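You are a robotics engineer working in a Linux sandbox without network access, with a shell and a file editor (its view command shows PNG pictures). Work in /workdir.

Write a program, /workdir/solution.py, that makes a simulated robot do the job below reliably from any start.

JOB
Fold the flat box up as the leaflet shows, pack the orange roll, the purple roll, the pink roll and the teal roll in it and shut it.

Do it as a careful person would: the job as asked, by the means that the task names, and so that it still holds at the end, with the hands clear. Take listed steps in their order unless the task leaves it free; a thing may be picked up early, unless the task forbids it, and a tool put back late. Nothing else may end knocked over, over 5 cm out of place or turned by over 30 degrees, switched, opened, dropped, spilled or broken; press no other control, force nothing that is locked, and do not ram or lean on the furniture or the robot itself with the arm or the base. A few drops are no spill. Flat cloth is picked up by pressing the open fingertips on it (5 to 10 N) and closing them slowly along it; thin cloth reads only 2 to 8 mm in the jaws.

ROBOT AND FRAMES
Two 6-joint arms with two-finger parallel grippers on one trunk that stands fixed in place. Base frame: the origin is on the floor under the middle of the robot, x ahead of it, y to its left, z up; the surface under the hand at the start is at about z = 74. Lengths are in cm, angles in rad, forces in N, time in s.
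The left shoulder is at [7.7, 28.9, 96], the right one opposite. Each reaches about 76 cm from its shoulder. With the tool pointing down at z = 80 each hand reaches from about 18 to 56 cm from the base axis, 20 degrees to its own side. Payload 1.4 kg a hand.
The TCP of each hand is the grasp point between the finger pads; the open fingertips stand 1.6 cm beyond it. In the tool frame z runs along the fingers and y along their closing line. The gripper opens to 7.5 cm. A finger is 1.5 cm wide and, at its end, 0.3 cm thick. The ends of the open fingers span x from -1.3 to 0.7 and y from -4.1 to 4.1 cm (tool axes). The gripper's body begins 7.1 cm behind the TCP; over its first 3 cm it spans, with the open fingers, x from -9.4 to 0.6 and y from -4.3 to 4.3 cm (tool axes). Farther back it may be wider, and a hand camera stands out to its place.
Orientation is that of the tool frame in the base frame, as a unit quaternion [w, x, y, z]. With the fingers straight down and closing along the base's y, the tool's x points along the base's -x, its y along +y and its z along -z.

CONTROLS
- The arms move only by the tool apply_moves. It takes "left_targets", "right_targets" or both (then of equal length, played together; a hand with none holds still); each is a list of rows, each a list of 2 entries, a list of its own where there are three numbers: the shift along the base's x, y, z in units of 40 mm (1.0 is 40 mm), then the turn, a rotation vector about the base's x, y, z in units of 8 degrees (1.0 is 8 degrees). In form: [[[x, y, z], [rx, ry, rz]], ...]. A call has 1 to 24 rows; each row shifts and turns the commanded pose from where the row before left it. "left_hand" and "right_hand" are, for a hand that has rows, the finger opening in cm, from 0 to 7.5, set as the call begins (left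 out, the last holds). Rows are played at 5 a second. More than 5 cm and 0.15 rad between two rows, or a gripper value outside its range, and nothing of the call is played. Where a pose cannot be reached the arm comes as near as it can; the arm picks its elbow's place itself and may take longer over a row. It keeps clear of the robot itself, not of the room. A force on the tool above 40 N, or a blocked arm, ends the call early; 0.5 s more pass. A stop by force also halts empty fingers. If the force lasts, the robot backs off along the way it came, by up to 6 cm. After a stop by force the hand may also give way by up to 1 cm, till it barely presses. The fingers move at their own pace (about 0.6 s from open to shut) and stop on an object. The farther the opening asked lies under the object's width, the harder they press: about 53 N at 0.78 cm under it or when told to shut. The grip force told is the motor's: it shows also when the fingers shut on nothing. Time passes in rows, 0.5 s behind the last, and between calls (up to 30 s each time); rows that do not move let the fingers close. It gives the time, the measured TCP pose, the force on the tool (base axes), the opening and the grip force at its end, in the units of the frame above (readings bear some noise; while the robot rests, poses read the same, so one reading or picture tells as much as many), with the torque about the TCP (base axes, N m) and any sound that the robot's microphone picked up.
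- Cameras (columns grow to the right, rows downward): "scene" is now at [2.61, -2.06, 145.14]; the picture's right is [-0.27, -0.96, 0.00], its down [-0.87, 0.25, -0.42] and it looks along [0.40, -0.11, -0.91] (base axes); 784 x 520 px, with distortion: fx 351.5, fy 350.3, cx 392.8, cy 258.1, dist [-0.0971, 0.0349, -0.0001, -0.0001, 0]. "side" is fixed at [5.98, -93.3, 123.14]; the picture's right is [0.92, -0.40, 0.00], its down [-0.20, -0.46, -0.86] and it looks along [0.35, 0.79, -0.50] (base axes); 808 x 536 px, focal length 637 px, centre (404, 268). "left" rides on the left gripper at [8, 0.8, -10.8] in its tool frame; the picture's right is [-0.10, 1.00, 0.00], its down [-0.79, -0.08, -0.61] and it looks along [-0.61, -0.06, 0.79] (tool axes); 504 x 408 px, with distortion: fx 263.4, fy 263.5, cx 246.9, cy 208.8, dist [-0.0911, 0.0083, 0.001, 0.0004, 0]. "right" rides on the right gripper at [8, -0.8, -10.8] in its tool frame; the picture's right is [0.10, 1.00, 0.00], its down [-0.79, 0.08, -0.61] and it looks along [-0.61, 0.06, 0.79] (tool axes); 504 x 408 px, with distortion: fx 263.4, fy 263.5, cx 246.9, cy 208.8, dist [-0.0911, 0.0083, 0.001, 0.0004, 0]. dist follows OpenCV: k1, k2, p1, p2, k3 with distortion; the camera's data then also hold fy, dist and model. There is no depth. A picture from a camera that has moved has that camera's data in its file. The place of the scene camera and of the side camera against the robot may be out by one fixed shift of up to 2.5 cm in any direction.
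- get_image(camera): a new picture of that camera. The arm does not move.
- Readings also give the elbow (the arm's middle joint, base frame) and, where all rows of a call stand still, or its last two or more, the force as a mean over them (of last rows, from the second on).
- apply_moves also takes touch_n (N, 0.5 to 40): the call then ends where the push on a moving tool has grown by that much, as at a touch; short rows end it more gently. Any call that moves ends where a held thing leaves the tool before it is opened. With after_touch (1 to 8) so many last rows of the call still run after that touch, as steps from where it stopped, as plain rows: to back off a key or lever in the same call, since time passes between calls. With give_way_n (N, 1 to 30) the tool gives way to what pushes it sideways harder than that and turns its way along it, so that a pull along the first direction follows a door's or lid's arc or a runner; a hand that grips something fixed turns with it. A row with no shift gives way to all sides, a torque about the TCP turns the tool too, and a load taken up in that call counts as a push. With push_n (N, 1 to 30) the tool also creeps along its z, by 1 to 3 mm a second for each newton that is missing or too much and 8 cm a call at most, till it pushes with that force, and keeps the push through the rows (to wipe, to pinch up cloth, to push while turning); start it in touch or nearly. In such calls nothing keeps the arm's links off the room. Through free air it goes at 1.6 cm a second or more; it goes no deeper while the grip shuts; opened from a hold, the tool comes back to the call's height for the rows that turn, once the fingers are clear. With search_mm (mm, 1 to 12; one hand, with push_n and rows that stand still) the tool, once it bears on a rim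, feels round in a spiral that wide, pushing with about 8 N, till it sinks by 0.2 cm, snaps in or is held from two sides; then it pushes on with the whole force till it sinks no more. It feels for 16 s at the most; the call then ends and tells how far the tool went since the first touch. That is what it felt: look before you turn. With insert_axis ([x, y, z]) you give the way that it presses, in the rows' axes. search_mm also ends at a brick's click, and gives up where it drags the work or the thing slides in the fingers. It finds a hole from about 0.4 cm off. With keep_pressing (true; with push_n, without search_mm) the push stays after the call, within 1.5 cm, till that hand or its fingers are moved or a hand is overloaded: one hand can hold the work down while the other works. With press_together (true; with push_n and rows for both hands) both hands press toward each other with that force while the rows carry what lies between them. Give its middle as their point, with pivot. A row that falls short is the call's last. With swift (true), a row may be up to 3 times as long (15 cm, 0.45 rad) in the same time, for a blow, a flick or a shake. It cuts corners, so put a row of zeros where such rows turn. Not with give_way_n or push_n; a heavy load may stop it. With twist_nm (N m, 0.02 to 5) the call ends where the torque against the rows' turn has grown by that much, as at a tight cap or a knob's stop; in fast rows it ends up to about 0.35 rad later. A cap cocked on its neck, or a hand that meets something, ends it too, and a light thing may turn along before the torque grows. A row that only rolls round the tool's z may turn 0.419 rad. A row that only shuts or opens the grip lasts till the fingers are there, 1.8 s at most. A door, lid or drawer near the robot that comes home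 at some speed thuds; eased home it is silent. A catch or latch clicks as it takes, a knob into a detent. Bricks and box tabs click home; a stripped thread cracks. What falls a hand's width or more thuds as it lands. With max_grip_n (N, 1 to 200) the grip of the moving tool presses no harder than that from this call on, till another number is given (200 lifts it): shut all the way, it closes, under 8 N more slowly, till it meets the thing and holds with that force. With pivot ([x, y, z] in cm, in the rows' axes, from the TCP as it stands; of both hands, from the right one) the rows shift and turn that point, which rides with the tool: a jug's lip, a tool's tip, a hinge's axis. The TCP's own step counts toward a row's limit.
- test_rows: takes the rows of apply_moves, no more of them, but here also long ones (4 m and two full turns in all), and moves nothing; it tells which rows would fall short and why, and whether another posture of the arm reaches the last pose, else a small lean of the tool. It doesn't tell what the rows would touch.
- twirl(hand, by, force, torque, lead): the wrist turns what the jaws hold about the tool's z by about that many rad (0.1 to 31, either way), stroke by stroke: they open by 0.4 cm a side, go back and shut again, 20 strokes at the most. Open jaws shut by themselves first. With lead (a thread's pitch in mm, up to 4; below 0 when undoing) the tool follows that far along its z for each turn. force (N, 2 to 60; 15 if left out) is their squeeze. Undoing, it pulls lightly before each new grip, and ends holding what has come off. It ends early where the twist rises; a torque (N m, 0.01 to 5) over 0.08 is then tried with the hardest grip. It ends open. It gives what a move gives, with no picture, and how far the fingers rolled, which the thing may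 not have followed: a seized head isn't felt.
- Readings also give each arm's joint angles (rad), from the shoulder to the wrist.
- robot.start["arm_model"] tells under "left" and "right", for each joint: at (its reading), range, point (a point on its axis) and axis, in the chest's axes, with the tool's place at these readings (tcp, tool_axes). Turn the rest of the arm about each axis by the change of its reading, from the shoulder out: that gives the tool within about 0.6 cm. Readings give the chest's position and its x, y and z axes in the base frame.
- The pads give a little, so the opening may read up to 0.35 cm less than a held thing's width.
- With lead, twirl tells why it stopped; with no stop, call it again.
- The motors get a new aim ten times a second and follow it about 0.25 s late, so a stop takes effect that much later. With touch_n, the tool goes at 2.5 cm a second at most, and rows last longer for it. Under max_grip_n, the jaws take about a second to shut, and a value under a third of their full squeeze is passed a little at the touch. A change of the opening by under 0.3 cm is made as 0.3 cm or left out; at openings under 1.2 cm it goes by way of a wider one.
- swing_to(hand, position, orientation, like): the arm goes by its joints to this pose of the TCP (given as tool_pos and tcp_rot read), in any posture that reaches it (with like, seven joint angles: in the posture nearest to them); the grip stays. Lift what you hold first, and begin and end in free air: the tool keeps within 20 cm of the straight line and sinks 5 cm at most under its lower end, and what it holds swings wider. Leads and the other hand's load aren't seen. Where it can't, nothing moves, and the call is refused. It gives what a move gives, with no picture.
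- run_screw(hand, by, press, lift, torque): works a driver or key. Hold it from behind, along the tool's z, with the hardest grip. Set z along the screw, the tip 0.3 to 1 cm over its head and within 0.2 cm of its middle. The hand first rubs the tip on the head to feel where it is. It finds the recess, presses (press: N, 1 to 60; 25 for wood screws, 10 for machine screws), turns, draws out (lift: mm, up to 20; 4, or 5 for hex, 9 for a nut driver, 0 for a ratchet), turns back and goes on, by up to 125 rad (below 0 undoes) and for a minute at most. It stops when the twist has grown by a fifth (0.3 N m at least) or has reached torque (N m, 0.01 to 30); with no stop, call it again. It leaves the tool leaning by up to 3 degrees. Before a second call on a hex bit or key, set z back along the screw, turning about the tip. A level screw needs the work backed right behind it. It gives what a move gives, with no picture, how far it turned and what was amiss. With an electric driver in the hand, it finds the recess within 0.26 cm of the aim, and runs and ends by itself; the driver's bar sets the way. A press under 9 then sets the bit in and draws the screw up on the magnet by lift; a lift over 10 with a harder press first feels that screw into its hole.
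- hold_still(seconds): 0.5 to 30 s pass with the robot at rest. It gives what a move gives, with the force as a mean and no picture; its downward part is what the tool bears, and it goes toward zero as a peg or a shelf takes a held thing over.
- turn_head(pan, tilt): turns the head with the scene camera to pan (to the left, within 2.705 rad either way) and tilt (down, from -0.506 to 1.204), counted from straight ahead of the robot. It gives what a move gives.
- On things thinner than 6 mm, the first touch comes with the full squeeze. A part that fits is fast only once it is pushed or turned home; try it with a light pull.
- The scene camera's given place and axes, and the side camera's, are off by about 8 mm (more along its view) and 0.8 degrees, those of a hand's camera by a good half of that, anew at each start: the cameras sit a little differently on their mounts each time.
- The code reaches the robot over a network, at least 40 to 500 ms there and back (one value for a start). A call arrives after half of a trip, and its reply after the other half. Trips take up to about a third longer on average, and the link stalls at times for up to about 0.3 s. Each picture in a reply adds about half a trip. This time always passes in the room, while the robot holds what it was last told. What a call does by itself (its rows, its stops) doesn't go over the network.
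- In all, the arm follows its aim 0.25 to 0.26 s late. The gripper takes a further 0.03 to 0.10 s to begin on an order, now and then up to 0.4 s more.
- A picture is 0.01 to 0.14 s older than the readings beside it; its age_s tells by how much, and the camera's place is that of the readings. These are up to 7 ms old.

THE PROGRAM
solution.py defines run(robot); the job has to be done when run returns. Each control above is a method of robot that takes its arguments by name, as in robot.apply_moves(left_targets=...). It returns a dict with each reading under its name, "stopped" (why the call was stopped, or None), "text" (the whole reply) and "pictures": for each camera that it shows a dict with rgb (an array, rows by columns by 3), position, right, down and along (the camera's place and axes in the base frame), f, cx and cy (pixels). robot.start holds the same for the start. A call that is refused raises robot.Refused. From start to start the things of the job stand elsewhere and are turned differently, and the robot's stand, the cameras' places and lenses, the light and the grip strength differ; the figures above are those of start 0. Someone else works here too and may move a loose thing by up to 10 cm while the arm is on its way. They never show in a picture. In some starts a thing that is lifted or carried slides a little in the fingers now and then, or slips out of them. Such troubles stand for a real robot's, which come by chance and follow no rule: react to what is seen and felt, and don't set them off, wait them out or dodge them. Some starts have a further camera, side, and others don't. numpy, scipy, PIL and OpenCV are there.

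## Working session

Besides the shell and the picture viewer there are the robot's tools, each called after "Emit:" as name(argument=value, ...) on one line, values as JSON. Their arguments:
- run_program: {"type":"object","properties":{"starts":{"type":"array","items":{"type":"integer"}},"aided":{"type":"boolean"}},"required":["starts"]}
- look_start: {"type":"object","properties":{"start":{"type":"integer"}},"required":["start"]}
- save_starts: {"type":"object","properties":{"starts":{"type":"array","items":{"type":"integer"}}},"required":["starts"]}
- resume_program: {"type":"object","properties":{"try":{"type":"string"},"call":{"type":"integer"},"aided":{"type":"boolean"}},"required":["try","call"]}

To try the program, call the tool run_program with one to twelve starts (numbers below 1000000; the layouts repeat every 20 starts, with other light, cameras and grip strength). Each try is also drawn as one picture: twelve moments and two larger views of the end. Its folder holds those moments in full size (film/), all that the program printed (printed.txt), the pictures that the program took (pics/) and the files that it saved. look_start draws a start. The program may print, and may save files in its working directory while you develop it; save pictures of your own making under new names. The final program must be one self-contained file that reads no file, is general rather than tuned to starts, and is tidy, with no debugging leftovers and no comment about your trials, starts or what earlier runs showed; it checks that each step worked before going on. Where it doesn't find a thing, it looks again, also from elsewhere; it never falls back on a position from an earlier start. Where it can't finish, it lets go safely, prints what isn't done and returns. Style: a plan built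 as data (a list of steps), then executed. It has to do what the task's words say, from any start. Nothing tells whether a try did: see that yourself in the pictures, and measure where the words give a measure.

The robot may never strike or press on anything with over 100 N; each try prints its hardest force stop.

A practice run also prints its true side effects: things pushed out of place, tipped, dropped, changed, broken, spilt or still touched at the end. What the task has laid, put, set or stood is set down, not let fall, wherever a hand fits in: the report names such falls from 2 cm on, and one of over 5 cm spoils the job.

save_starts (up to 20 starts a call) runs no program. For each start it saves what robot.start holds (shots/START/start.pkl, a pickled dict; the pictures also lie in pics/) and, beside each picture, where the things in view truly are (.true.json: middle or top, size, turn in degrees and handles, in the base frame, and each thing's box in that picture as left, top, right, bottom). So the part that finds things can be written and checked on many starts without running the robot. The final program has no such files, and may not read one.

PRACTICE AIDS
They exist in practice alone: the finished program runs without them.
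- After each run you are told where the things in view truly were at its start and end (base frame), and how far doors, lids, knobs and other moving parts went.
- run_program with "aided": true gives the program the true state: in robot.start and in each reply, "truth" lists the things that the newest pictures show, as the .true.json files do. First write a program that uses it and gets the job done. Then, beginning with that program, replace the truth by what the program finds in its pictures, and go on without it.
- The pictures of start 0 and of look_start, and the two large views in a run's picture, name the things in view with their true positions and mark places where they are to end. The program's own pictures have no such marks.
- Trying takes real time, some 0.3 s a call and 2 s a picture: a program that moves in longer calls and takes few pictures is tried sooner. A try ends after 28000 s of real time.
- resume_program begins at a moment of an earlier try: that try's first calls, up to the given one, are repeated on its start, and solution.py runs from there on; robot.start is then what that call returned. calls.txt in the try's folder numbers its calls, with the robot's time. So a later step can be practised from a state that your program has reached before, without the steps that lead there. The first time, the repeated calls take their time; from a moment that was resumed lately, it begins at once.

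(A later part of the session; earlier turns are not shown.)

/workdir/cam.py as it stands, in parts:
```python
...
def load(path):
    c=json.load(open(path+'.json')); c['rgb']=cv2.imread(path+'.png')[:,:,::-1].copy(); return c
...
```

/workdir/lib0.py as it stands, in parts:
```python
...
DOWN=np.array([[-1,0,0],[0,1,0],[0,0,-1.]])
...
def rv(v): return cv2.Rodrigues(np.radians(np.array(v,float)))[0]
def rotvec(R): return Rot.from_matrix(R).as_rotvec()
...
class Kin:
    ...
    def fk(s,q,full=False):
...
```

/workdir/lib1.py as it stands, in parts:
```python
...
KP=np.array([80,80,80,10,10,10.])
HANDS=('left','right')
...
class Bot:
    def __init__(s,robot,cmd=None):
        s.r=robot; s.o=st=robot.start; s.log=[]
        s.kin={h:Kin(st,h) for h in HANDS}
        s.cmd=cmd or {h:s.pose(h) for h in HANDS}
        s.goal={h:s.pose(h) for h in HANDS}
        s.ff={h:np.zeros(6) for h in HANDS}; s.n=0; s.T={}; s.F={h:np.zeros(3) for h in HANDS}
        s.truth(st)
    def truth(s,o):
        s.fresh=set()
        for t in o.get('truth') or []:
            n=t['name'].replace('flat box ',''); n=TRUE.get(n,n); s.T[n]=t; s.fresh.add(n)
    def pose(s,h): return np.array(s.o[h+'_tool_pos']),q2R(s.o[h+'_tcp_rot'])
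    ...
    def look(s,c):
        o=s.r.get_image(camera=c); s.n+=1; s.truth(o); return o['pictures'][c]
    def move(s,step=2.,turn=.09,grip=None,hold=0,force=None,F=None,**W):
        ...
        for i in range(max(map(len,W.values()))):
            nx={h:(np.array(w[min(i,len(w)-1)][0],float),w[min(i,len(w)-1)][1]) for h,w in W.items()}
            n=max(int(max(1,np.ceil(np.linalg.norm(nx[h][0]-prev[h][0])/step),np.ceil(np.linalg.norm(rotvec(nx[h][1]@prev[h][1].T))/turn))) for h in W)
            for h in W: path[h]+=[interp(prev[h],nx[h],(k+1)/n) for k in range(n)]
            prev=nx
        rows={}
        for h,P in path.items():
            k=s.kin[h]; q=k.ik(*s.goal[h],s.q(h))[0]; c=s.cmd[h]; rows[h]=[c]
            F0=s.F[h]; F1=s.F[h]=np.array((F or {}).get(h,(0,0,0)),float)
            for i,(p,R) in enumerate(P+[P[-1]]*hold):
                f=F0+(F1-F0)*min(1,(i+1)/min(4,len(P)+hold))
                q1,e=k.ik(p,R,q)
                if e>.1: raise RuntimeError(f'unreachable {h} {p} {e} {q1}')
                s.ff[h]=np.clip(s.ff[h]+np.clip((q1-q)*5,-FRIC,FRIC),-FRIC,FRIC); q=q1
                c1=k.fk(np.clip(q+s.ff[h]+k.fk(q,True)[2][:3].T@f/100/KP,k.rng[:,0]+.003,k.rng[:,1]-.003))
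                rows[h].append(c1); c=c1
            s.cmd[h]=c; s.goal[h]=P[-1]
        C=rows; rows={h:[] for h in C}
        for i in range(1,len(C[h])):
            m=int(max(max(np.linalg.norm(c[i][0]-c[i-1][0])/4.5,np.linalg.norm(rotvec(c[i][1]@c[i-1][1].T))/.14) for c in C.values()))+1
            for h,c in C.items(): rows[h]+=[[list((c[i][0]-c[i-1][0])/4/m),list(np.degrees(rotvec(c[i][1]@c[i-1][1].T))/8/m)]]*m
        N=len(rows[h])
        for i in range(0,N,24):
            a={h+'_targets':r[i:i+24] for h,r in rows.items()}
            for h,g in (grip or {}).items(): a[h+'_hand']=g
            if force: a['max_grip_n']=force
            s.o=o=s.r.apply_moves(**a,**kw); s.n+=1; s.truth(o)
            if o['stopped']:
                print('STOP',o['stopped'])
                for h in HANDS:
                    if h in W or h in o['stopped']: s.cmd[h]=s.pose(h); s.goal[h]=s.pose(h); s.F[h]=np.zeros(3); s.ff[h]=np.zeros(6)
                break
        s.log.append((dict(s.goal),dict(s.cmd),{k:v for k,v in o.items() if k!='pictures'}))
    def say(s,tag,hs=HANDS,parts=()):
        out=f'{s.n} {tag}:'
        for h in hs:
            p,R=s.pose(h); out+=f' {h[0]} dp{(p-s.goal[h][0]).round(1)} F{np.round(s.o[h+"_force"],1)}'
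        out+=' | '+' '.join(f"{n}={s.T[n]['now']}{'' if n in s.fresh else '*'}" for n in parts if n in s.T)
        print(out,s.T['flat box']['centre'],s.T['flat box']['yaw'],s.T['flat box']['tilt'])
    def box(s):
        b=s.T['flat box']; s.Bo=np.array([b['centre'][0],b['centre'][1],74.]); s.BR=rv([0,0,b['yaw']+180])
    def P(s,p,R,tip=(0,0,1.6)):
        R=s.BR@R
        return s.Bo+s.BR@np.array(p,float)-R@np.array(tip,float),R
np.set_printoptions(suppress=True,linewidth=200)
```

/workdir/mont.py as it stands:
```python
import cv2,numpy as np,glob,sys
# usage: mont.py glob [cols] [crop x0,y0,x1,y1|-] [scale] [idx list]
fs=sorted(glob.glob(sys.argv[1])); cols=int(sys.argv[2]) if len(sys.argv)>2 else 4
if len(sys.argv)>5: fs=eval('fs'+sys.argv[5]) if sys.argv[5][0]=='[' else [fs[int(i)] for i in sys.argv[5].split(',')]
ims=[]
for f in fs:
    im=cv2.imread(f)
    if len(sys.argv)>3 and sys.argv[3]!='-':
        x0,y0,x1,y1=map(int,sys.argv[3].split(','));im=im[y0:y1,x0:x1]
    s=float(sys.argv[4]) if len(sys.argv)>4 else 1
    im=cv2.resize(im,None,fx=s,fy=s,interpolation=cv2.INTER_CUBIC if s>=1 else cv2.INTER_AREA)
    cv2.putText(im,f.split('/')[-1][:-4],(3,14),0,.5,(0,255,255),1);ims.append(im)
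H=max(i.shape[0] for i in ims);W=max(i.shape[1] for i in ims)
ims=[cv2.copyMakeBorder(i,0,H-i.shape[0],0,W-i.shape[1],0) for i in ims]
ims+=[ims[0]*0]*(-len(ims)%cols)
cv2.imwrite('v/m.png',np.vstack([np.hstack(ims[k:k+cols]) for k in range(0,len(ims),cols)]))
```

Emit:
run_program(starts=[18], aided=true)

```text
start 18: the program crashed; ended at 50 s after 32 calls; force stops 0; side effects: roll box is still touched; picture: runs/016_start18/film.png
truly, at the start (base frame, cm): flat box middle [39.5, -10.4, 74.1], turned 173.0 degrees; orange roll middle [35.6, 22.7, 75.5], turned -141.0 degrees; flat box inside top [39.4, -10.5, 74.3], turned 173.0 degrees; purple roll middle [35.4, 14.1, 75.5], turned -106.0 degrees; pink roll middle [44.2, 22.6, 75.5], turned -71.0 degrees; teal roll middle [44.0, 14.0, 75.5], turned -36.0 degrees; flat box right side middle [29.4, -9.2, 74.1], turned to 0.0 degrees (shut 90.0, open 0.0); flat box right front ear middle [30.7, 1.5, 74.1], turned to 0.0 degrees (shut 90.0, open 0.0); label roll tray middle [39.8, 18.4, 74.6], turned -91.0 degrees; flat box right back ear middle [28.2, -19.7, 74.1], turned to 0.0 degrees (shut 90.0, open 0.0); flat box front wall middle [40.7, 0.2, 74.1], turned to -0.0 degrees (shut 90.0, open 0.0); flat box wall top middle [40.9, 2.5, 74.1], turned to 0.0 degrees (shut 90.0, open 0.0); flat box back wall middle [38.2, -20.9, 74.1], turned to -0.0 degrees (shut 90.0, open 0.0); flat box inner wall middle [41.2, 4.7, 74.1], turned to 0.0 degrees (shut 90.0, open 0.0); flat box right lid wing middle [27.9, -30.2, 74.1], turned to 0.0 degrees (shut 90.0, open 0.0); flat box left side middle [49.5, -11.5, 74.1], turned to 0.0 degrees (shut 90.0, open 0.0)
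truly, at the end (base frame, cm): flat box middle [43.2, -10.5, 74.2], turned 169.0 degrees; orange roll middle [35.6, 22.7, 75.5], turned -141.0 degrees; flat box inside top [43.2, -10.7, 74.3], turned 169.0 degrees; purple roll middle [35.4, 14.1, 75.5], turned -106.0 degrees; pink roll middle [44.2, 22.6, 75.5], turned -71.0 degrees; teal roll middle [44.0, 14.0, 75.5], turned -36.0 degrees; flat box left side middle [53.1, -12.4, 74.1], turned to 0.0 degrees (shut 90.0, open 0.0); flat box right side middle [33.2, -8.6, 74.2], turned to -0.0 degrees (shut 90.0, open 0.0); flat box right back ear middle [31.3, -19.0, 74.2], turned to 0.4 degrees (shut 90.0, open 0.0); flat box left front ear middle [55.1, -1.8, 74.2], turned to 0.1 degrees (shut 90.0, open 0.0); flat box front wall middle [45.2, -0.1, 74.2], turned to -0.0 degrees (shut 90.0, open 0.0); flat box left back ear middle [51.1, -22.8, 74.2], turned to 0.1 degrees (shut 90.0, open 0.0); flat box wall top middle [45.6, 2.2, 74.2], turned to 0.0 degrees (shut 90.0, open 0.0); flat box back wall middle [41.2, -20.9, 74.2], turned to 0.0 degrees (shut 90.0, open 0.0); flat box right front ear middle [35.3, 1.9, 74.2], turned to 0.1 degrees (shut 90.0, open 0.0); flat box inner wall middle [46.0, 4.4, 74.2], turned to -0.0 degrees (shut 90.0, open 0.0)
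truly, parts that move: flat box right side turns from 90 (shut) to 0 (open) degrees: 0 at the start, -0.1 to 0 on the way, -0 at the end; flat box right front ear turns from 90 (shut) to 0 (open) degrees: 0 at the start, 0 to 0.1 on the way, 0.1 at the end; flat box right back ear turns from 90 (shut) to 0 (open) degrees: 0 at the start, 0 to 0.4 on the way, 0.4 at the end; flat box front wall turns from 90 (shut) to 0 (open) degrees: -0 at the start, -0 to -0 on the way, -0 at the end; flat box wall top turns from 90 (shut) to 0 (open) degrees: 0 at the start, 0 to 0 on the way, 0 at the end; flat box back wall turns from 90 (shut) to 0 (open) degrees: -0 at the start, -0 to -0 on the way, 0 at the end; flat box inner wall turns from 90 (shut) to 0 (open) degrees: 0 at the start, 0 to 0 on the way, -0 at the end; flat box right lid wing turns from 90 (shut) to 0 (open) degrees: 0 at the start, 0 to 0 on the way, 0 at the end
4.2] 169.0 0
11 lift 6: r dp[ 4.   1.4 -0.8] F[ 1.   0.5 -2.2] | far=-0.0 near=-0.0 back=-0.0 front=0.0 [42.4, -10.3, 74.2] 169.0 0
13 off 24.6: r dp[ 0.4  0.4 -1.9] F[ 2.8  2.1 -1.6] | far=-0.0 near=-0.0 back=-0.0 front=0.0 [42.4, -10.3, 74.2] 169.0 0
13 25.7: | far=-0.0 near=-0.0 back=-0.0 front=0.0 [42.4, -10.3, 74.2] 169.0 0
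13 26.8: | far=-0.0 near=-0.0 back=-0.0 front=0.0 [42.4, -10.3, 74.2] 169.0 0
13 27.9: | far=-0.0 near=-0.0 back=-0.0 front=0.0 [42.4, -10.3, 74.2] 169.0 0
15 free: r dp[ 0.3  0.5 -1.9] F[ 1.2  1.1 -1.4] | far=0.0 near=-0.0 back=-0.0 front=0.0 [42.4, -10.3, 74.2] 169.0 0
STOP stopped in row 5 (left hand): the arm was blocked (hand on something outside); the commanded pose is now the measured one
19 down: r dp[-2.8  0.2 -0.4] F[-6.1  1.9 26.5] |  [42.8, -10.5, 74.2] 169.0 0
20 push: r dp[-3.   0.4 -0.2] F[-20.    0.9  26.5] | far=0.0 near=-0.1 back=0.0 front=0.0 [42.9, -10.5, 74.2] 169.0 0
21 push: r dp[-2.9  0.4 -0.2] F[-16.9   2.2  23.6] | far=0.0 near=-0.1 back=0.0 front=-0.0 [43.0, -10.5, 74.2] 169.0 0
22 lift 1: r dp[-2.8  0.4 -0.6] F[-16.9   2.6  23.6] | far=0.0 near=-0.0 back=0.0 front=-0.0 [43.0, -10.5, 74.2] 169.0 0
23 lift 3: r dp[-2.8  0.4 -1.3] F[-16.    2.2  22.2] | far=0.0 near=-0.0 back=0.0 front=-0.0 [43.1, -10.5, 74.2] 169.0 0
24 lift 6: r dp[-2.8  0.4 -2.3] F[-16.1   1.7  23.6] | far=0.0 near=-0.0 back=0.0 front=-0.0 [43.2, -10.5, 74.2] 169.0 0
26 off 46.5: r dp[-0.3 -0.2 -2.1] F[-2.4  0.1 27.2] | far=0.0 near=-0.0 back=0.0 front=-0.0 [43.2, -10.5, 74.2] 169.0 0
26 47.6: | far=0.0 near=-0.0 back=0.0 front=-0.0 [43.2, -10.5, 74.2] 169.0 0
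26 48.7: | far=0.0 near=-0.0 back=0.0 front=-0.0 [43.2, -10.5, 74.2] 169.0 0
26 49.8: | far=0.0 near=-0.0 back=0.0 front=-0.0 [43.2, -10.5, 74.2] 169.0 0
Traceback (most recent call last):
  File "solution.py", line 181, in run
    b.move(left=P((10.5,0,3),RL)); b.look('side'); b.say('free',R_,parts=names)
    ~~~~~~^^^^^^^^^^^^^^^^^^^^^^^
  File "solution.py", line 127, in move
    if e>.1: raise RuntimeError(f'unreachable {h} {p} {e} {q1}')
             ^^^^^^^^^^^^^^^^^^^^^^^^^^^^^^^^^^^^^^^^^^^^^^^^^^^
RuntimeError: unreachable left [ 52.40362911 -11.88177768  78.38564065] 1.1093580083122216 [ 0.72179696  1.35307992  0.47604234  0.7896099   1.4872399  -0.1455717 ]
```

```bash
cd /workdir; cut -c1-150 runs/016*/printed.txt | head -8;  python3 mont.py 'runs/016*/film/*' 4 - 0.5 [0:8]; ls runs/016*/film
```

```text
STOP stopped in row 6 (left hand): the arm was blocked (hand on something outside); the commanded pose is now the measured one
6 down: r dp[-0.6 -0.3 -0.2] F[ 0.  -0.8  8.2] |  [39.5, -10.4, 74.2] 173.0 0
7 push: r dp[3.7 1.4 0.5] F[-2.1 -2.1  1.5] | far=-0.0 near=-0.0 back=-0.0 front=0.0 [42.4, -10.3, 74.2] 169.0 0
8 push: r dp[4.  1.3 0.5] F[-1.3 -0.8  1. ] | far=-0.0 near=-0.0 back=-0.0 front=0.0 [42.4, -10.3, 74.2] 169.0 0
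9 lift 1: r dp[4.  1.4 0.9] F[ 0.2 -1.1 -2.1] | far=-0.0 near=-0.0 back=-0.0 front=0.0 [42.4, -10.3, 74.2] 169.0 0
10 lift 3: r dp[4.  1.4 0.3] F[ 0.2  0.3 -2. ] | far=-0.0 near=-0.0 back=-0.0 front=0.0 [42.4, -10.3, 74.2] 169.0 0
11 lift 6: r dp[ 4.   1.4 -0.8] F[ 1.   0.5 -2.2] | far=-0.0 near=-0.0 back=-0.0 front=0.0 [42.4, -10.3, 74.2] 169.0 0
13 off 24.6: r dp[ 0.4  0.4 -1.9] F[ 2.8  2.1 -1.6] | far=-0.0 near=-0.0 back=-0.0 front=0.0 [42.4, -10.3, 74.2] 169.0 0
00_0s.png
01_5s.png
02_11s.png
03_11s.png
04_17s.png
05_23s.png
06_29s.png
07_34s.png
08_40s.png
09_40s.png
10_45s.png
11_50s.png
```

View /workdir/v/m.png

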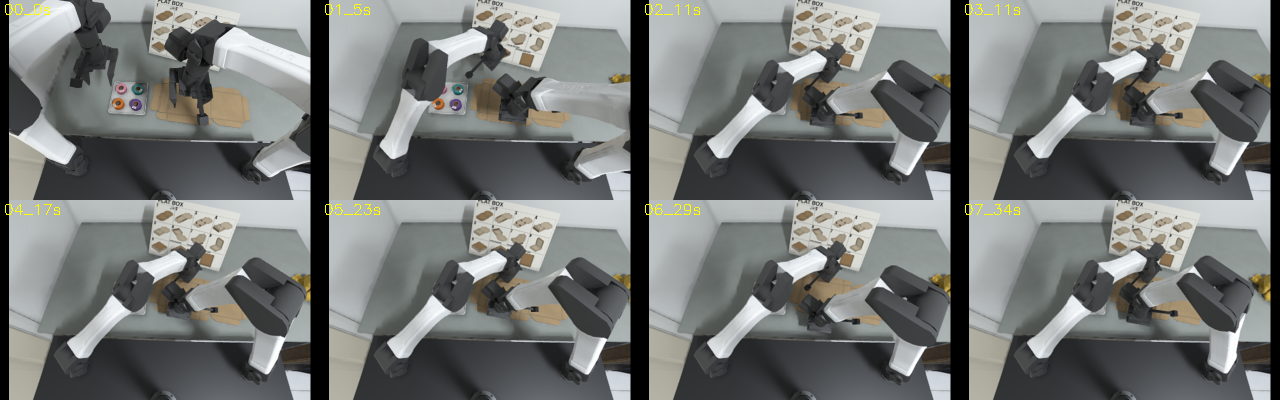

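```bash
cd /workdir; cut -c1-260 runs/016*/calls.txt | head -16; python3 - <<'E'
import pickle
s=pickle.load(open('shots/18/start.pkl','rb'))
print(s.keys()); print(s['text'][:1500]); print(s['arm_model']['right'])
E
```

```text
1 0.1 s get_image
2 5.0 s apply_moves
3 7.0 s apply_moves
4 9.4 s apply_moves
5 11.0 s apply_moves
6 13.0 s apply_moves
7 15.0 s apply_moves
8 16.6 s apply_moves
9 18.5 s apply_moves
10 20.7 s apply_moves
11 23.3 s apply_moves
12 23.4 s get_image
13 24.6 s apply_moves
14 25.7 s hold_still
15 26.8 s hold_still
16 27.9 s hold_still
dict_keys(['stopped', 'text', 'time_s', 'left_tool_pos', 'left_tcp_rot', 'left_force', 'left_torque', 'left_opening', 'left_finger_force', 'left_joint angles', 'left_elbow', 'right_tool_pos', 'right_tcp_rot', 'right_force', 'right_torque', 'right_opening', 'right_finger_force', 'right_joint angles', 'right_elbow', 'chest position', 'chest axes', 'head pan, tilt', 'pictures', 'arm_model'])
time_s: 0.0
left_tool_pos: [32.28, 23.12, 99.7]
left_tcp_rot: [0.003, 0.003, 1.0, 0.003]
left_force: [-0.6, -1.1, 0.6]
left_torque: [-0.02, 0.04, 0.01]
left_opening: 7.52
left_finger_force: 0.1
left_joint angles: [0.225, 0.159, 0.0, 1.587, 1.393, 1.58, 0.222]
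left_elbow: [12.0, 28.61, 122.1]
right_tool_pos: [25.94, -7.53, 98.37]
right_tcp_rot: [-0.004, -0.008, 1.0, 0.006]
right_force: [-1.1, -0.3, -0.2]
right_torque: [0.05, 0.02, 0.04]
right_opening: 7.52
right_finger_force: 0.0
right_joint angles: [0.74, 0.225, 0.0, 1.562, 1.353, 1.557, 0.724]
right_elbow: [11.8, -24.69, 121.69]
chest position: [0.01, -0.02, 96.0]
chest axes: [[1.0, -0.0004, 0.0], [0.0004, 1.0, 0.0], [0.0, 0.0, 1.0]]
head pan, tilt: [0.021, 1.098]
{'at': [0.74072, 0.22497, 0.0, 1.5612, 1.35246, 1.55736, 0.72449], 'range': [[-2.58309, 3.01942], [-1.53589, 2.05949], [0.0, 0.0], [0.03491, 3.05433], [-1.53589, 1.53589], [0.03491, 3.10669], [-2.05949, 2.05949]], 'point': [[6.0, -30.0, -4.09], [7.47, -28.65, 0.0], [7.47, -28.65, 0.0], [11.82, -24.67, 25.73], [30.43, -7.66, 26.36], [33.36, -4.98, 18.97], [30.42, -7.6, 15.43]], 'axis': [[0.0, 0.0, 1.0], [-0.6748, 0.738, 0.0], [0.0, 0.0, 0.0], [-0.6748, 0.738, 0.0], [-0.6748, 0.738, 0.0], [-0.738, -0.6748, -0.0028], [-0.007, 0.0118, -0.9999]], 'slides': [False, False, False, False, False, False, False], 'tcp': [25.93, -7.52, 2.36], 'tool_axes': [[-0.9998, -0.0162, 0.0068], [-0.0161, 0.9998, 0.0119], [-0.007, 0.0118, -0.9999]]}
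```

```bash
cd /workdir; python3 - <<'E'
s=open('/workdir/lib1.py').read()
s=s.replace("s.F={h:np.zeros(3) for h in HANDS}","s.F={h:np.zeros(6) for h in HANDS}").replace("s.F[h]=np.zeros(3)","s.F[h]=np.zeros(6)")
s=s.replace("F1=s.F[h]=np.array((F or {}).get(h,(0,0,0)),float)","F1=s.F[h]=np.r_[(F or {}).get(h,(0,0,0)),np.zeros(3)][:6]")
s=s.replace("k.fk(q,True)[2][:3].T@f/100/KP","k.fk(q,True)[2].T@f/100/KP")
s=s.replace("""            if o['stopped']:
""","""            ex=[l for l in o['text'].split('\\n') if l.split(':')[0] not in o and l.strip()]
            if ex and ex!=getattr(s,'ex',None): print('TEXT',[l[:200] for l in ex[:3]])
            s.ex=ex
            if o['stopped']:
""")
s=s.replace("""F{np.round(s.o[h+"_force"],1)}'""","""dr{np.degrees(rotvec(R@s.goal[h][1].T)).round(0)} F{np.round(s.o[h+"_force"],0)} o{s.o[h+"_opening"]} g{s.o[h+"_finger_force"]}'""")
s=s.replace("np.set_printoptions","def wrench(F,R,tip): return np.r_[F,np.cross(R@np.array(tip,float),F)]\nnp.set_printoptions")
open('/workdir/lib1.py','w').write(s)
E
cat > e7.py <<'E'
def run(robot):
    b=Bot(robot); b.look('side'); b.box(); P=b.P
    R_=['right']; W=lambda v:b.BR@np.array(v,float)
    names=['near','far']
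    RR=lambda a:rv([0,a,0])@rv([0,0,90])@DOWN
    op=5.6
    b.move(right=P((-7.2,-3,8),RR(-3),(0,-op/2,1.6)),grip=dict(right=op),force=14)
    b.move(right=P((-7.2,-3,1.5),RR(-3),(0,-op/2,1.6)))
    g=P((-7.2,-3,.3),RR(-3),(0,-op/2,1.6))
    b.move(right=g,step=.3,F=dict(right=(0,0,-3)),hold=2); b.say('down',R_,names); b.look('right')
    b.move(right=g,F=dict(right=wrench((0,0,-24),g[1],(0,-1,1.6))),hold=5); b.say('press',R_,names); b.look('right')
    b.move(right=g,F=dict(right=wrench((0,0,-24),g[1],(0,-1,1.6))),hold=6,grip=dict(right=3)); b.say('close',R_,names); b.look('right'); b.look('side')
    for a in (-3,-1,1,3,6,9,12,16,20,24,28):
        tip=(0,-b.o['right_opening']/2,1.6); g=P((-7.3,-3,.3),RR(a),tip)
        b.move(right=g,turn=.015,F=dict(right=wrench((0,0,-24),g[1],tip)),hold=2); b.say(f'rot {a}',R_,names)
        if a in(6,16,28): b.look('right'); b.look('side')
    b.move(right=g,F=dict(right=wrench((0,0,-5),g[1],tip)),hold=4,grip=dict(right=7)); b.say('open',R_,names)
    b.move(right=P((-7.3,-3,6),RR(a),tip)); b.say('off',R_,names); b.look('side')
E
cat lib0.py lib2.py lib1.py e7.py > solution.py
```

```text
(no output)
```

Emit:
run_program(starts=[18], aided=true)

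```text
start 18: the program ran to its end; ended at 37 s after 30 calls; force stops 0; side effects: none; picture: runs/017_start18/film.png
truly, at the start (base frame, cm): flat box middle [39.5, -10.4, 74.1], turned 173.0 degrees; orange roll middle [35.6, 22.7, 75.5], turned -141.0 degrees; flat box inside top [39.4, -10.5, 74.3], turned 173.0 degrees; purple roll middle [35.4, 14.1, 75.5], turned -106.0 degrees; pink roll middle [44.2, 22.6, 75.5], turned -71.0 degrees; teal roll middle [44.0, 14.0, 75.5], turned -36.0 degrees; flat box right side middle [29.4, -9.2, 74.1], turned to 0.0 degrees (shut 90.0, open 0.0); flat box right front ear middle [30.7, 1.5, 74.1], turned to 0.0 degrees (shut 90.0, open 0.0); label roll tray middle [39.8, 18.4, 74.6], turned -91.0 degrees; flat box right back ear middle [28.2, -19.7, 74.1], turned to 0.0 degrees (shut 90.0, open 0.0); flat box front wall middle [40.7, 0.2, 74.1], turned to -0.0 degrees (shut 90.0, open 0.0); flat box wall top middle [40.9, 2.5, 74.1], turned to 0.0 degrees (shut 90.0, open 0.0); flat box back wall middle [38.2, -20.9, 74.1], turned to -0.0 degrees (shut 90.0, open 0.0); flat box inner wall middle [41.2, 4.7, 74.1], turned to 0.0 degrees (shut 90.0, open 0.0); flat box right lid wing middle [27.9, -30.2, 74.1], turned to 0.0 degrees (shut 90.0, open 0.0); flat box left side middle [49.5, -11.5, 74.1], turned to 0.0 degrees (shut 90.0, open 0.0)
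truly, at the end (base frame, cm): flat box middle [39.5, -10.4, 74.2], turned 174.0 degrees; orange roll middle [35.6, 22.7, 75.5], turned -141.0 degrees; flat box inside top [39.5, -10.6, 74.3], turned 174.0 degrees; purple roll middle [35.4, 14.1, 75.5], turned -106.0 degrees; pink roll middle [44.2, 22.6, 75.5], turned -71.0 degrees; teal roll middle [44.0, 14.0, 75.5], turned -36.0 degrees; flat box right side middle [29.4, -9.3, 74.2], turned to 0.0 degrees (shut 90.0, open 0.0); flat box right back ear middle [28.3, -19.8, 74.2], turned to 0.1 degrees (shut 90.0, open 0.0); flat box back wall middle [38.3, -21.0, 74.2], turned to 0.0 degrees (shut 90.0, open 0.0); flat box right front ear middle [30.6, 1.3, 74.2], turned to 0.0 degrees (shut 90.0, open 0.0); flat box front wall middle [40.6, 0.1, 74.2], turned to 0.0 degrees (shut 90.0, open 0.0); flat box wall top middle [40.9, 2.4, 74.2], turned to -0.0 degrees (shut 90.0, open 0.0); flat box left side middle [49.5, -11.5, 74.1], turned to -0.0 degrees (shut 90.0, open 0.0); flat box inner wall middle [41.1, 4.7, 74.2], turned to -0.0 degrees (shut 90.0, open 0.0); flat box right lid wing middle [28.1, -30.3, 74.2], turned to 0.0 degrees (shut 90.0, open 0.0); flat box left back ear middle [48.4, -22.0, 74.2], turned to 0.0 degrees (shut 90.0, open 0.0)
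truly, parts that move: flat box right side turns from 90 (shut) to 0 (open) degrees: 0 at the start, 0 to 0 on the way, 0 at the end; flat box right front ear turns from 90 (shut) to 0 (open) degrees: 0 at the start, 0 to 0 on the way, 0 at the end; flat box right back ear turns from 90 (shut) to 0 (open) degrees: 0 at the start, 0 to 0.1 on the way, 0.1 at the end; flat box front wall turns from 90 (shut) to 0 (open) degrees: -0 at the start, -0 to -0 on the way, 0 at the end; flat box wall top turns from 90 (shut) to 0 (open) degrees: 0 at the start, 0 to 0 on the way, -0 at the end; flat box back wall turns from 90 (shut) to 0 (open) degrees: -0 at the start, -0 to -0 on the way, 0 at the end; flat box inner wall turns from 90 (shut) to 0 (open) degrees: 0 at the start, 0 to 0 on the way, -0 at the end; flat box right lid wing turns from 90 (shut) to 0 (open) degrees: 0 at the start, 0 to 0 on the way, 0 at the end
4 down: r dp[-0.4 -0.3  0.1] dr[-1.  1.  0.] F[-1. -0.  9.] o5.68 g0.0 | near=0.0 far=0.0 [39.5, -10.4, 74.1] 173.0 0
6 press: r dp[-0.8 -0.5 -0.2] dr[-1.  1.  1.] F[ 1.  0. 30.] o5.68 g0.0 | near=0.0 far=0.0 [39.5, -10.4, 74.1] 173.0 0
8 close: r dp[-1.2 -0.6 -0.3] dr[-1.  2.  1.] F[-2.  0. 31.] o2.96 g0.0 | near=-0.0 far=-0.0 [39.0, -10.3, 74.1] 174.0 0
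11 rot -3: r dp[-2.1 -0.3 -0.2] dr[-1.  4.  0.] F[-5.  2. 30.] o2.96 g0.0 | near=-0.0 far=-0.0 [39.0, -10.3, 74.2] 174.0 0
12 rot -1: r dp[-2.1 -0.2 -0. ] dr[-1.  5.  0.] F[-5.  1. 29.] o2.96 g0.0 | near=-0.0 far=-0.0 [39.0, -10.3, 74.1] 174.0 0
13 rot 1: r dp[-2.1 -0.1  0. ] dr[-0.  5.  0.] F[-5.  0. 29.] o2.92 g0.0 | near=-0.0 far=-0.0 [39.0, -10.3, 74.1] 174.0 0
14 rot 3: r dp[-2.1 -0.1  0.1] dr[-0.  5. -0.] F[-6.  1. 28.] o2.92 g0.0 | near=-0.0 far=-0.0 [39.0, -10.3, 74.1] 174.0 0
15 rot 6: r dp[-2.1 -0.1  0.1] dr[-0.  5. -0.] F[-5.  1. 29.] o2.92 g0.0 | near=-0.0 far=-0.0 [39.0, -10.3, 74.1] 174.0 0
18 rot 9: r dp[-2.  -0.   0.2] dr[-0.  5. -1.] F[-5.  1. 27.] o2.92 g0.0 | near=-0.0 far=-0.0 [39.0, -10.3, 74.1] 174.0 0
19 rot 12: r dp[-2.  -0.   0.3] dr[-0.  5. -1.] F[-4.  1. 27.] o2.92 g0.0 | near=-0.0 far=-0.0 [39.0, -10.3, 74.1] 174.0 0
20 rot 16: r dp[-1.9  0.   0.3] dr[ 0.  5. -1.] F[-5.  0. 26.] o2.88 g0.0 | near=-0.0 far=-0.0 [39.0, -10.3, 74.1] 174.0 0
23 rot 20: r dp[-1.9  0.1  0.4] dr[-0.  5. -1.] F[-5.  1. 27.] o2.88 g0.2 | near=-0.0 far=-0.0 [39.0, -10.3, 74.1] 174.0 0
24 rot 24: r dp[-1.8  0.1  0.5] dr[-0.  4. -1.] F[-5. -1. 26.] o2.88 g0.1 | near=-0.0 far=-0.0 [39.0, -10.3, 74.1] 174.0 0
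25 rot 28: r dp[-1.8  0.2  0.5] dr[-0.  4. -1.] F[-4.  0. 27.] o2.88 g0.1 | near=-0.0 far=-0.0 [39.0, -10.3, 74.1] 174.0 0
28 open: r dp[-3.2  0.3  1.9] dr[ 0.  9. -3.] F[-4.  3. 12.] o6.88 g0.0 | near=-0.0 far=-0.0 [39.0, -10.3, 74.1] 174.0 0
29 off: r dp[-0.   0.4  0. ] dr[ 2.  0. -0.] F[-1.  1. -1.] o6.96 g0.0 | near=0.0 far=-0.0 [39.5, -10.4, 74.2] 174.0 0
```

```bash
cd /workdir; python3 mont.py 'runs/017*/pics/*right.png' 3 100,60,420,330 1.6 [1:4]; cp v/m.png v/m1.png;  python3 mont.py 'runs/017*/pics/*side.png' 3 220,230,460,430 2.13 [2:5]; python3 -c "
import cv2,numpy as np
a=cv2.imread('v/m1.png');b=cv2.imread('v/m.png');w=min(a.shape[1],b.shape[1]);cv2.imwrite('v/m.png',np.vstack([a[:,:w],b[:,:w]]))"
```

```text
(no output)
```

View /workdir/v/m.png

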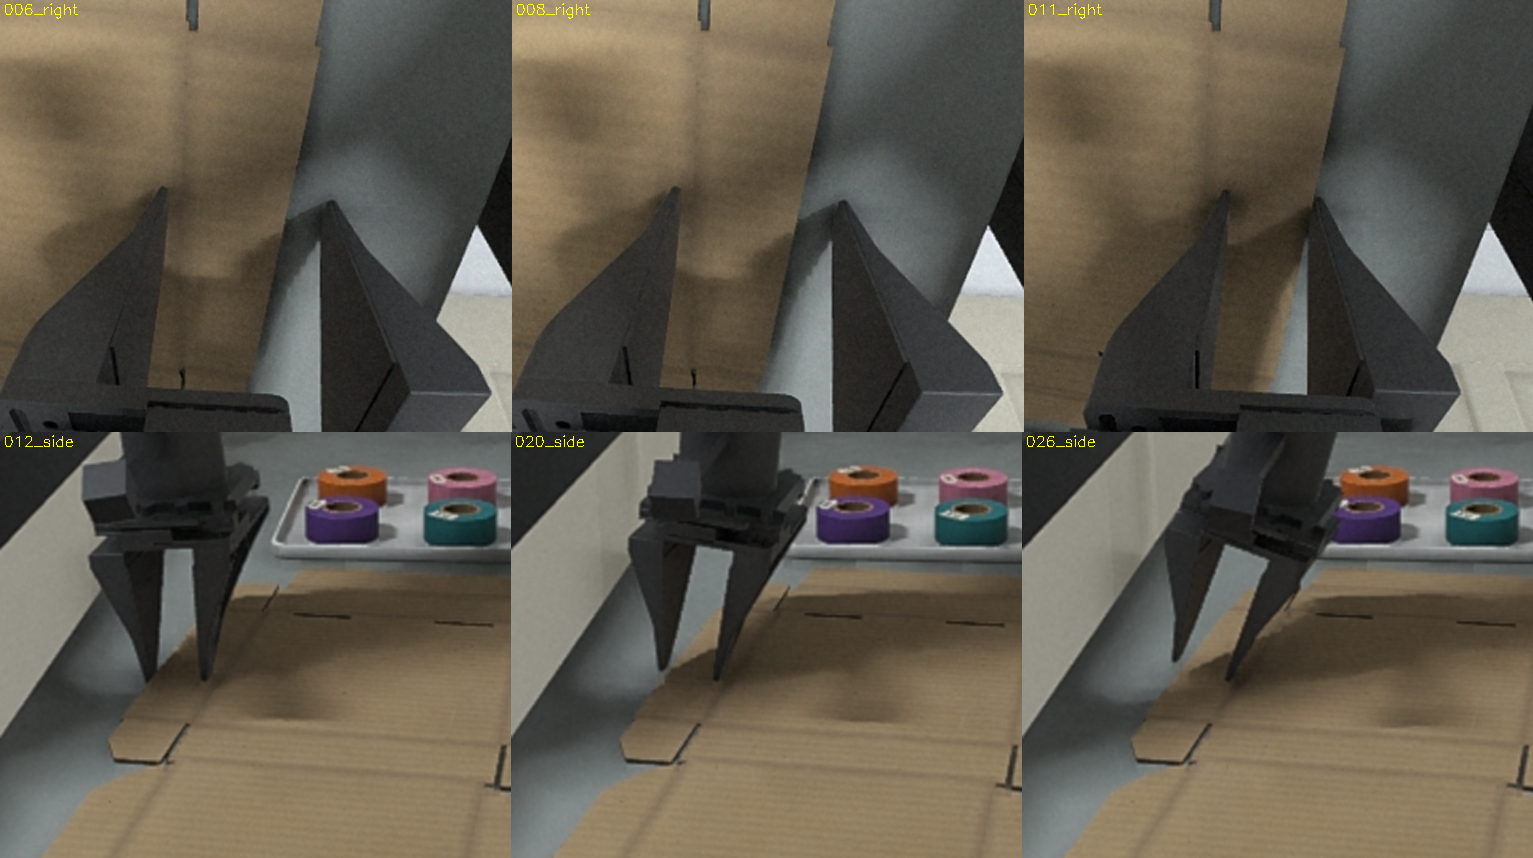

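```bash
cd /workdir; python3 - <<'E'
s=open('/workdir/lib1.py').read()
s=s.replace("    def box(s):","""    def load(s,h):
        R=s.pose(h)[1]; F=R.T@s.o[h+'_force']; T=R.T@s.o[h+'_torque']*100
        return (T[0]+1.6*F[1])/F[2]
    def box(s):""")
open('/workdir/lib1.py','w').write(s)
E
cat > e7.py <<'E'
def run(robot):
    b=Bot(robot); b.look('side'); b.box(); P=b.P
    R_=['right']; W=lambda v:b.BR@np.array(v,float)
    names=['near','far']
    RR=lambda a:rv([0,a,0])@rv([0,0,90])@DOWN
    op=5.6; tip=(0,-op/2,1.6); N=20
    b.move(right=P((-6.9,-3,8),RR(6),tip),grip=dict(right=op),force=14)
    b.move(right=P((-6.9,-3,1.5),RR(6),tip))
    g=P((-6.9,-3,.3),RR(6),tip)
    b.move(right=g,step=.3,F=dict(right=wrench((0,0,-3),g[1],tip)),hold=2); b.say('down',R_,names)
    for a in (6,4,2,0,-2,-4,-6):
        g=P((-6.9,-3,.3),RR(a),tip)
        b.move(right=g,F=dict(right=wrench((0,0,-N),g[1],tip)),hold=4); y=b.load('right'); b.say(f'press {a} load {y:.2f}',R_,names)
        if y>-op/2*.7: break
    b.look('right');b.look('side')
    b.move(right=g,F=dict(right=wrench((0,0,-N),g[1],tip)),hold=6,grip=dict(right=3)); b.say(f'close {b.load("right"):.2f}',R_,names); b.look('right'); b.look('side')
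    for a in a+np.array((0,2,4,6,9,12,16,20,24,28)):
        tip=(0,-b.o['right_opening']/2,1.6); g=P((-7.1,-3,.3),RR(a),tip)
        b.move(right=g,turn=.015,F=dict(right=wrench((0,0,-N),g[1],tip)),hold=2); b.say(f'rot {a} {b.load("right"):.2f}',R_,names)
    b.look('right'); b.look('side')
    b.move(right=g,F=dict(right=wrench((0,0,-5),g[1],tip)),hold=4,grip=dict(right=7)); b.say('open',R_,names)
    b.move(right=P((-7.3,-3,6),RR(a),tip)); b.say('off',R_,names); b.look('side')
E
cat lib0.py lib2.py lib1.py e7.py > solution.py
```

```text
(no output)
```

Emit:
run_program(starts=[18], aided=true)

```text
start 18: the program ran to its end; ended at 43 s after 28 calls; force stops 0; side effects: none; picture: runs/018_start18/film.png
truly, at the start (base frame, cm): flat box middle [39.5, -10.4, 74.1], turned 173.0 degrees; orange roll middle [35.6, 22.7, 75.5], turned -141.0 degrees; flat box inside top [39.4, -10.5, 74.3], turned 173.0 degrees; purple roll middle [35.4, 14.1, 75.5], turned -106.0 degrees; pink roll middle [44.2, 22.6, 75.5], turned -71.0 degrees; teal roll middle [44.0, 14.0, 75.5], turned -36.0 degrees; flat box right side middle [29.4, -9.2, 74.1], turned to 0.0 degrees (shut 90.0, open 0.0); flat box right front ear middle [30.7, 1.5, 74.1], turned to 0.0 degrees (shut 90.0, open 0.0); label roll tray middle [39.8, 18.4, 74.6], turned -91.0 degrees; flat box right back ear middle [28.2, -19.7, 74.1], turned to 0.0 degrees (shut 90.0, open 0.0); flat box front wall middle [40.7, 0.2, 74.1], turned to -0.0 degrees (shut 90.0, open 0.0); flat box wall top middle [40.9, 2.5, 74.1], turned to 0.0 degrees (shut 90.0, open 0.0); flat box back wall middle [38.2, -20.9, 74.1], turned to -0.0 degrees (shut 90.0, open 0.0); flat box inner wall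 middle [41.2, 4.7, 74.1], turned to 0.0 degrees (shut 90.0, open 0.0); flat box right lid wing middle [27.9, -30.2, 74.1], turned to 0.0 degrees (shut 90.0, open 0.0); flat box left side middle [49.5, -11.5, 74.1], turned to 0.0 degrees (shut 90.0, open 0.0)
truly, at the end (base frame, cm): flat box middle [39.2, -10.3, 74.2], turned 174.0 degrees; orange roll middle [35.6, 22.7, 75.5], turned -141.0 degrees; flat box inside top [39.2, -10.5, 74.3], turned 174.0 degrees; purple roll middle [35.4, 14.1, 75.5], turned -106.0 degrees; pink roll middle [44.2, 22.6, 75.5], turned -71.0 degrees; teal roll middle [44.0, 14.0, 75.5], turned -36.0 degrees; flat box right side middle [29.2, -9.2, 74.6], turned to 11.8 degrees (shut 90.0, open 0.0); flat box right back ear middle [28.1, -19.7, 74.5], turned to 0.0 degrees (shut 90.0, open 0.0); flat box back wall middle [38.0, -20.9, 74.1], turned to -0.0 degrees (shut 90.0, open 0.0); flat box right front ear middle [30.5, 1.5, 74.5], turned to 0.0 degrees (shut 90.0, open 0.0); flat box front wall middle [40.4, 0.2, 74.2], turned to 0.0 degrees (shut 90.0, open 0.0); flat box wall top middle [40.7, 2.5, 74.2], turned to 0.0 degrees (shut 90.0, open 0.0); flat box left side middle [49.3, -11.5, 74.1], turned to -0.0 degrees (shut 90.0, open 0.0); flat box inner wall middle [40.9, 4.7, 74.2], turned to 0.0 degrees (shut 90.0, open 0.0); flat box right lid wing middle [27.8, -30.2, 74.2], turned to 0.0 degrees (shut 90.0, open 0.0); flat box left back ear middle [48.1, -22.0, 74.2], turned to 0.0 degrees (shut 90.0, open 0.0)
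truly, parts that move: flat box right side turns from 90 (shut) to 0 (open) degrees: 0 at the start, 0 to 32.9 on the way, 11.8 at the end; flat box right front ear turns from 90 (shut) to 0 (open) degrees: 0 at the start, 0 to 0 on the way, 0 at the end; flat box right back ear turns from 90 (shut) to 0 (open) degrees: 0 at the start, 0 to 0 on the way, 0 at the end; flat box front wall turns from 90 (shut) to 0 (open) degrees: -0 at the start, -0 to -0 on the way, 0 at the end; flat box wall top turns from 90 (shut) to 0 (open) degrees: 0 at the start, 0 to 0 on the way, 0 at the end; flat box back wall turns from 90 (shut) to 0 (open) degrees: -0 at the start, -0 to -0 on the way, -0 at the end; flat box inner wall turns from 90 (shut) to 0 (open) degrees: 0 at the start, 0 to 0 on the way, 0 at the end; flat box right lid wing turns from 90 (shut) to 0 (open) degrees: 0 at the start, 0 to 0 on the way, 0 at the end
4 down: r dp[-0.4 -0.1 -0.1] dr[0. 1. 0.] F[-1.  0.  8.] o5.68 g0.0 | near=0.0 far=-0.0 [39.5, -10.4, 74.1] 173.0 0
5 press 6 load -3.46: r dp[-0.5 -0.2 -0.1] dr[0. 1. 0.] F[-3. -1. 26.] o5.68 g0.2 | near=0.0 far=-0.0 [39.5, -10.4, 74.1] 173.0 0
6 press 4 load -3.19: r dp[-0.5 -0.1 -0.1] dr[0. 1. 0.] F[ 0.  1. 24.] o5.68 g0.0 | near=0.0 far=-0.0 [39.5, -10.4, 74.1] 173.0 0
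7 press 2 load -3.06: r dp[-0.5 -0.1 -0.2] dr[0. 1. 0.] F[ 0.  0. 18.] o5.68 g0.1 | near=0.0 far=-0.0 [39.5, -10.4, 74.1] 173.0 0
8 press 0 load 2.05: r dp[-0.5 -0.1 -0.2] dr[0. 1. 0.] F[ 3.  1. 18.] o5.68 g0.0 | near=0.0 far=-0.0 [39.5, -10.4, 74.1] 173.0 0
11 close -1.72: r dp[-0.4 -0.1 -0.2] dr[0. 0. 0.] F[ 1.  1. 18.] o4.56 g11.6 | near=-0.0 far=-0.0 [39.1, -10.3, 74.1] 173.0 0
14 rot 0 -3.27: r dp[-0.6 -0.2 -0.2] dr[-0.  1.  0.] F[-3. -2. 19.] o4.56 g11.3 | near=0.2 far=-0.0 [39.1, -10.3, 74.1] 173.0 0
15 rot 2 -3.69: r dp[-0.6 -0.1 -0.2] dr[-1.  1. -0.] F[-4. -1. 22.] o4.52 g10.3 | near=2.7 far=-0.0 [39.1, -10.3, 74.1] 174.0 0
16 rot 4 -3.93: r dp[-0.6 -0.1 -0.1] dr[-1.  1.  0.] F[-4. -1. 22.] o4.52 g10.8 | near=5.4 far=-0.0 [39.1, -10.3, 74.1] 174.0 0
17 rot 6 -4.08: r dp[-0.6 -0.1 -0.1] dr[-1.  1. -0.] F[-4.  1. 22.] o4.52 g9.7 | near=7.3 far=-0.0 [39.1, -10.3, 74.1] 174.0 0
18 rot 9 -4.69: r dp[-0.6 -0.  -0. ] dr[-1.  1. -0.] F[-5.  0. 22.] o4.52 g8.1 | near=10.8 far=-0.0 [39.1, -10.3, 74.1] 174.0 0
19 rot 12 -4.41: r dp[-0.6 -0.   0.1] dr[-1.  1. -0.] F[-4. -0. 23.] o4.48 g16.4 | near=14.3 far=-0.0 [39.1, -10.3, 74.1] 174.0 0
20 rot 16 -4.49: r dp[-0.6  0.   0.2] dr[-1.  1. -0.] F[-3. -1. 23.] o4.44 g14.3 | near=19.2 far=-0.0 [39.1, -10.3, 74.1] 174.0 0
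21 rot 20 -4.60: r dp[-0.6  0.1  0.3] dr[-1.  1. -0.] F[-3. -1. 23.] o4.4 g12.0 | near=24.1 far=-0.0 [39.1, -10.3, 74.1] 174.0 0
22 rot 24 -4.76: r dp[-0.5  0.2  0.4] dr[-1.  1. -0.] F[-5.  0. 23.] o4.36 g9.9 | near=28.6 far=-0.0 [39.1, -10.3, 74.1] 174.0 0
23 rot 28 -4.72: r dp[-0.5  0.2  0.4] dr[-0.  1. -1.] F[-4.  0. 23.] o4.24 g10.2 | near=32.9 far=-0.0 [39.1, -10.3, 74.1] 174.0 0
26 open: r dp[-1.5  0.2  1.3] dr[-0.  4. -1.] F[-4. -0. 12.] o6.96 g0.0 | near=11.8 far=-0.0 [39.1, -10.3, 74.1] 174.0 0
27 off: r dp[ 0.1  0.7 -0.1] dr[ 2. -0. -1.] F[-0.  1. -1.] o7.04 g0.0 | near=11.8 far=-0.0 [39.2, -10.3, 74.2] 174.0 0
```

```bash
cd /workdir
cat > e8.py <<'E'
def run(robot):
    b=Bot(robot); b.look('side'); b.box(); P=b.P
    R_=['right']; names=['near']
    RR=lambda a:rv([0,a,0])@rv([0,0,90])@DOWN
    def thumb(x,a,N,op=None,z=.3,**k):
        tip=(0,-(op or b.o['right_opening'])/2,1.6); g=P((x,-3,z),RR(a),tip)
        b.move(right=g,F=dict(right=wrench((0,0,-N),g[1],tip)),**k)
    op=7.3; N=20; x=-5.3
    thumb(x,5,0,op,8,grip=dict(right=op),force=14); thumb(x,5,0,z=1.5); thumb(x,5,3,step=.3,hold=2)
    for a in (4,2,1,0,-1,-2,-3,-4):
        thumb(x,a,N,hold=4); y=b.load('right'); b.say(f'press {a} load {y:.2f}',R_,names)
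        if y>-op/2*.7: break
    thumb(x,a,N,hold=6,grip=dict(right=3)); b.say(f'close {b.load("right"):.2f}',R_,names)
    for a in a+np.array((3,8,14,20,26,32)):
        thumb(x-.2,a,N,turn=.015,hold=2); b.say(f'rot {a} {b.load("right"):.2f}',R_,names)
    b.look('side')
    thumb(x-.2,a,N,hold=4,grip=dict(right=7.5)); b.say('open',R_,names)
    thumb(x-.2,a,0,z=2,hold=4); b.box(); x=-7.2
    for top in (30,30,35):
        thumb(x,0,0,6,z=2,grip=dict(right=6)); thumb(x,0,3,step=.3,hold=2); thumb(x,0,N,hold=4);b.say('press',R_,names)
        for i in range(2): thumb(x,0,N,hold=6,grip=dict(right=0),force=18); b.say(f'close {b.load("right"):.2f}',R_,names)
        b.look('side')
        for a in (top/3,top*2/3,top): thumb(x,a,N*.7,turn=.03,hold=2); b.say(f'rot {a:.0f} {b.load("right"):.2f}',R_,names)
        b.look('side')
        thumb(x,a,N*.7,hold=4,grip=dict(right=5)); b.say('open',R_,names)
        thumb(x,10,0,z=2,hold=2); b.say('off',R_,names); b.box()
    thumb(x,0,0,z=8); b.look('side'); b.say('off',R_,names)
    o=robot.hold_still(seconds=20); b.truth(o); b.say('later',R_,names)
E
cat lib0.py lib2.py lib1.py e8.py > solution.py
```

```text
(no output)
```

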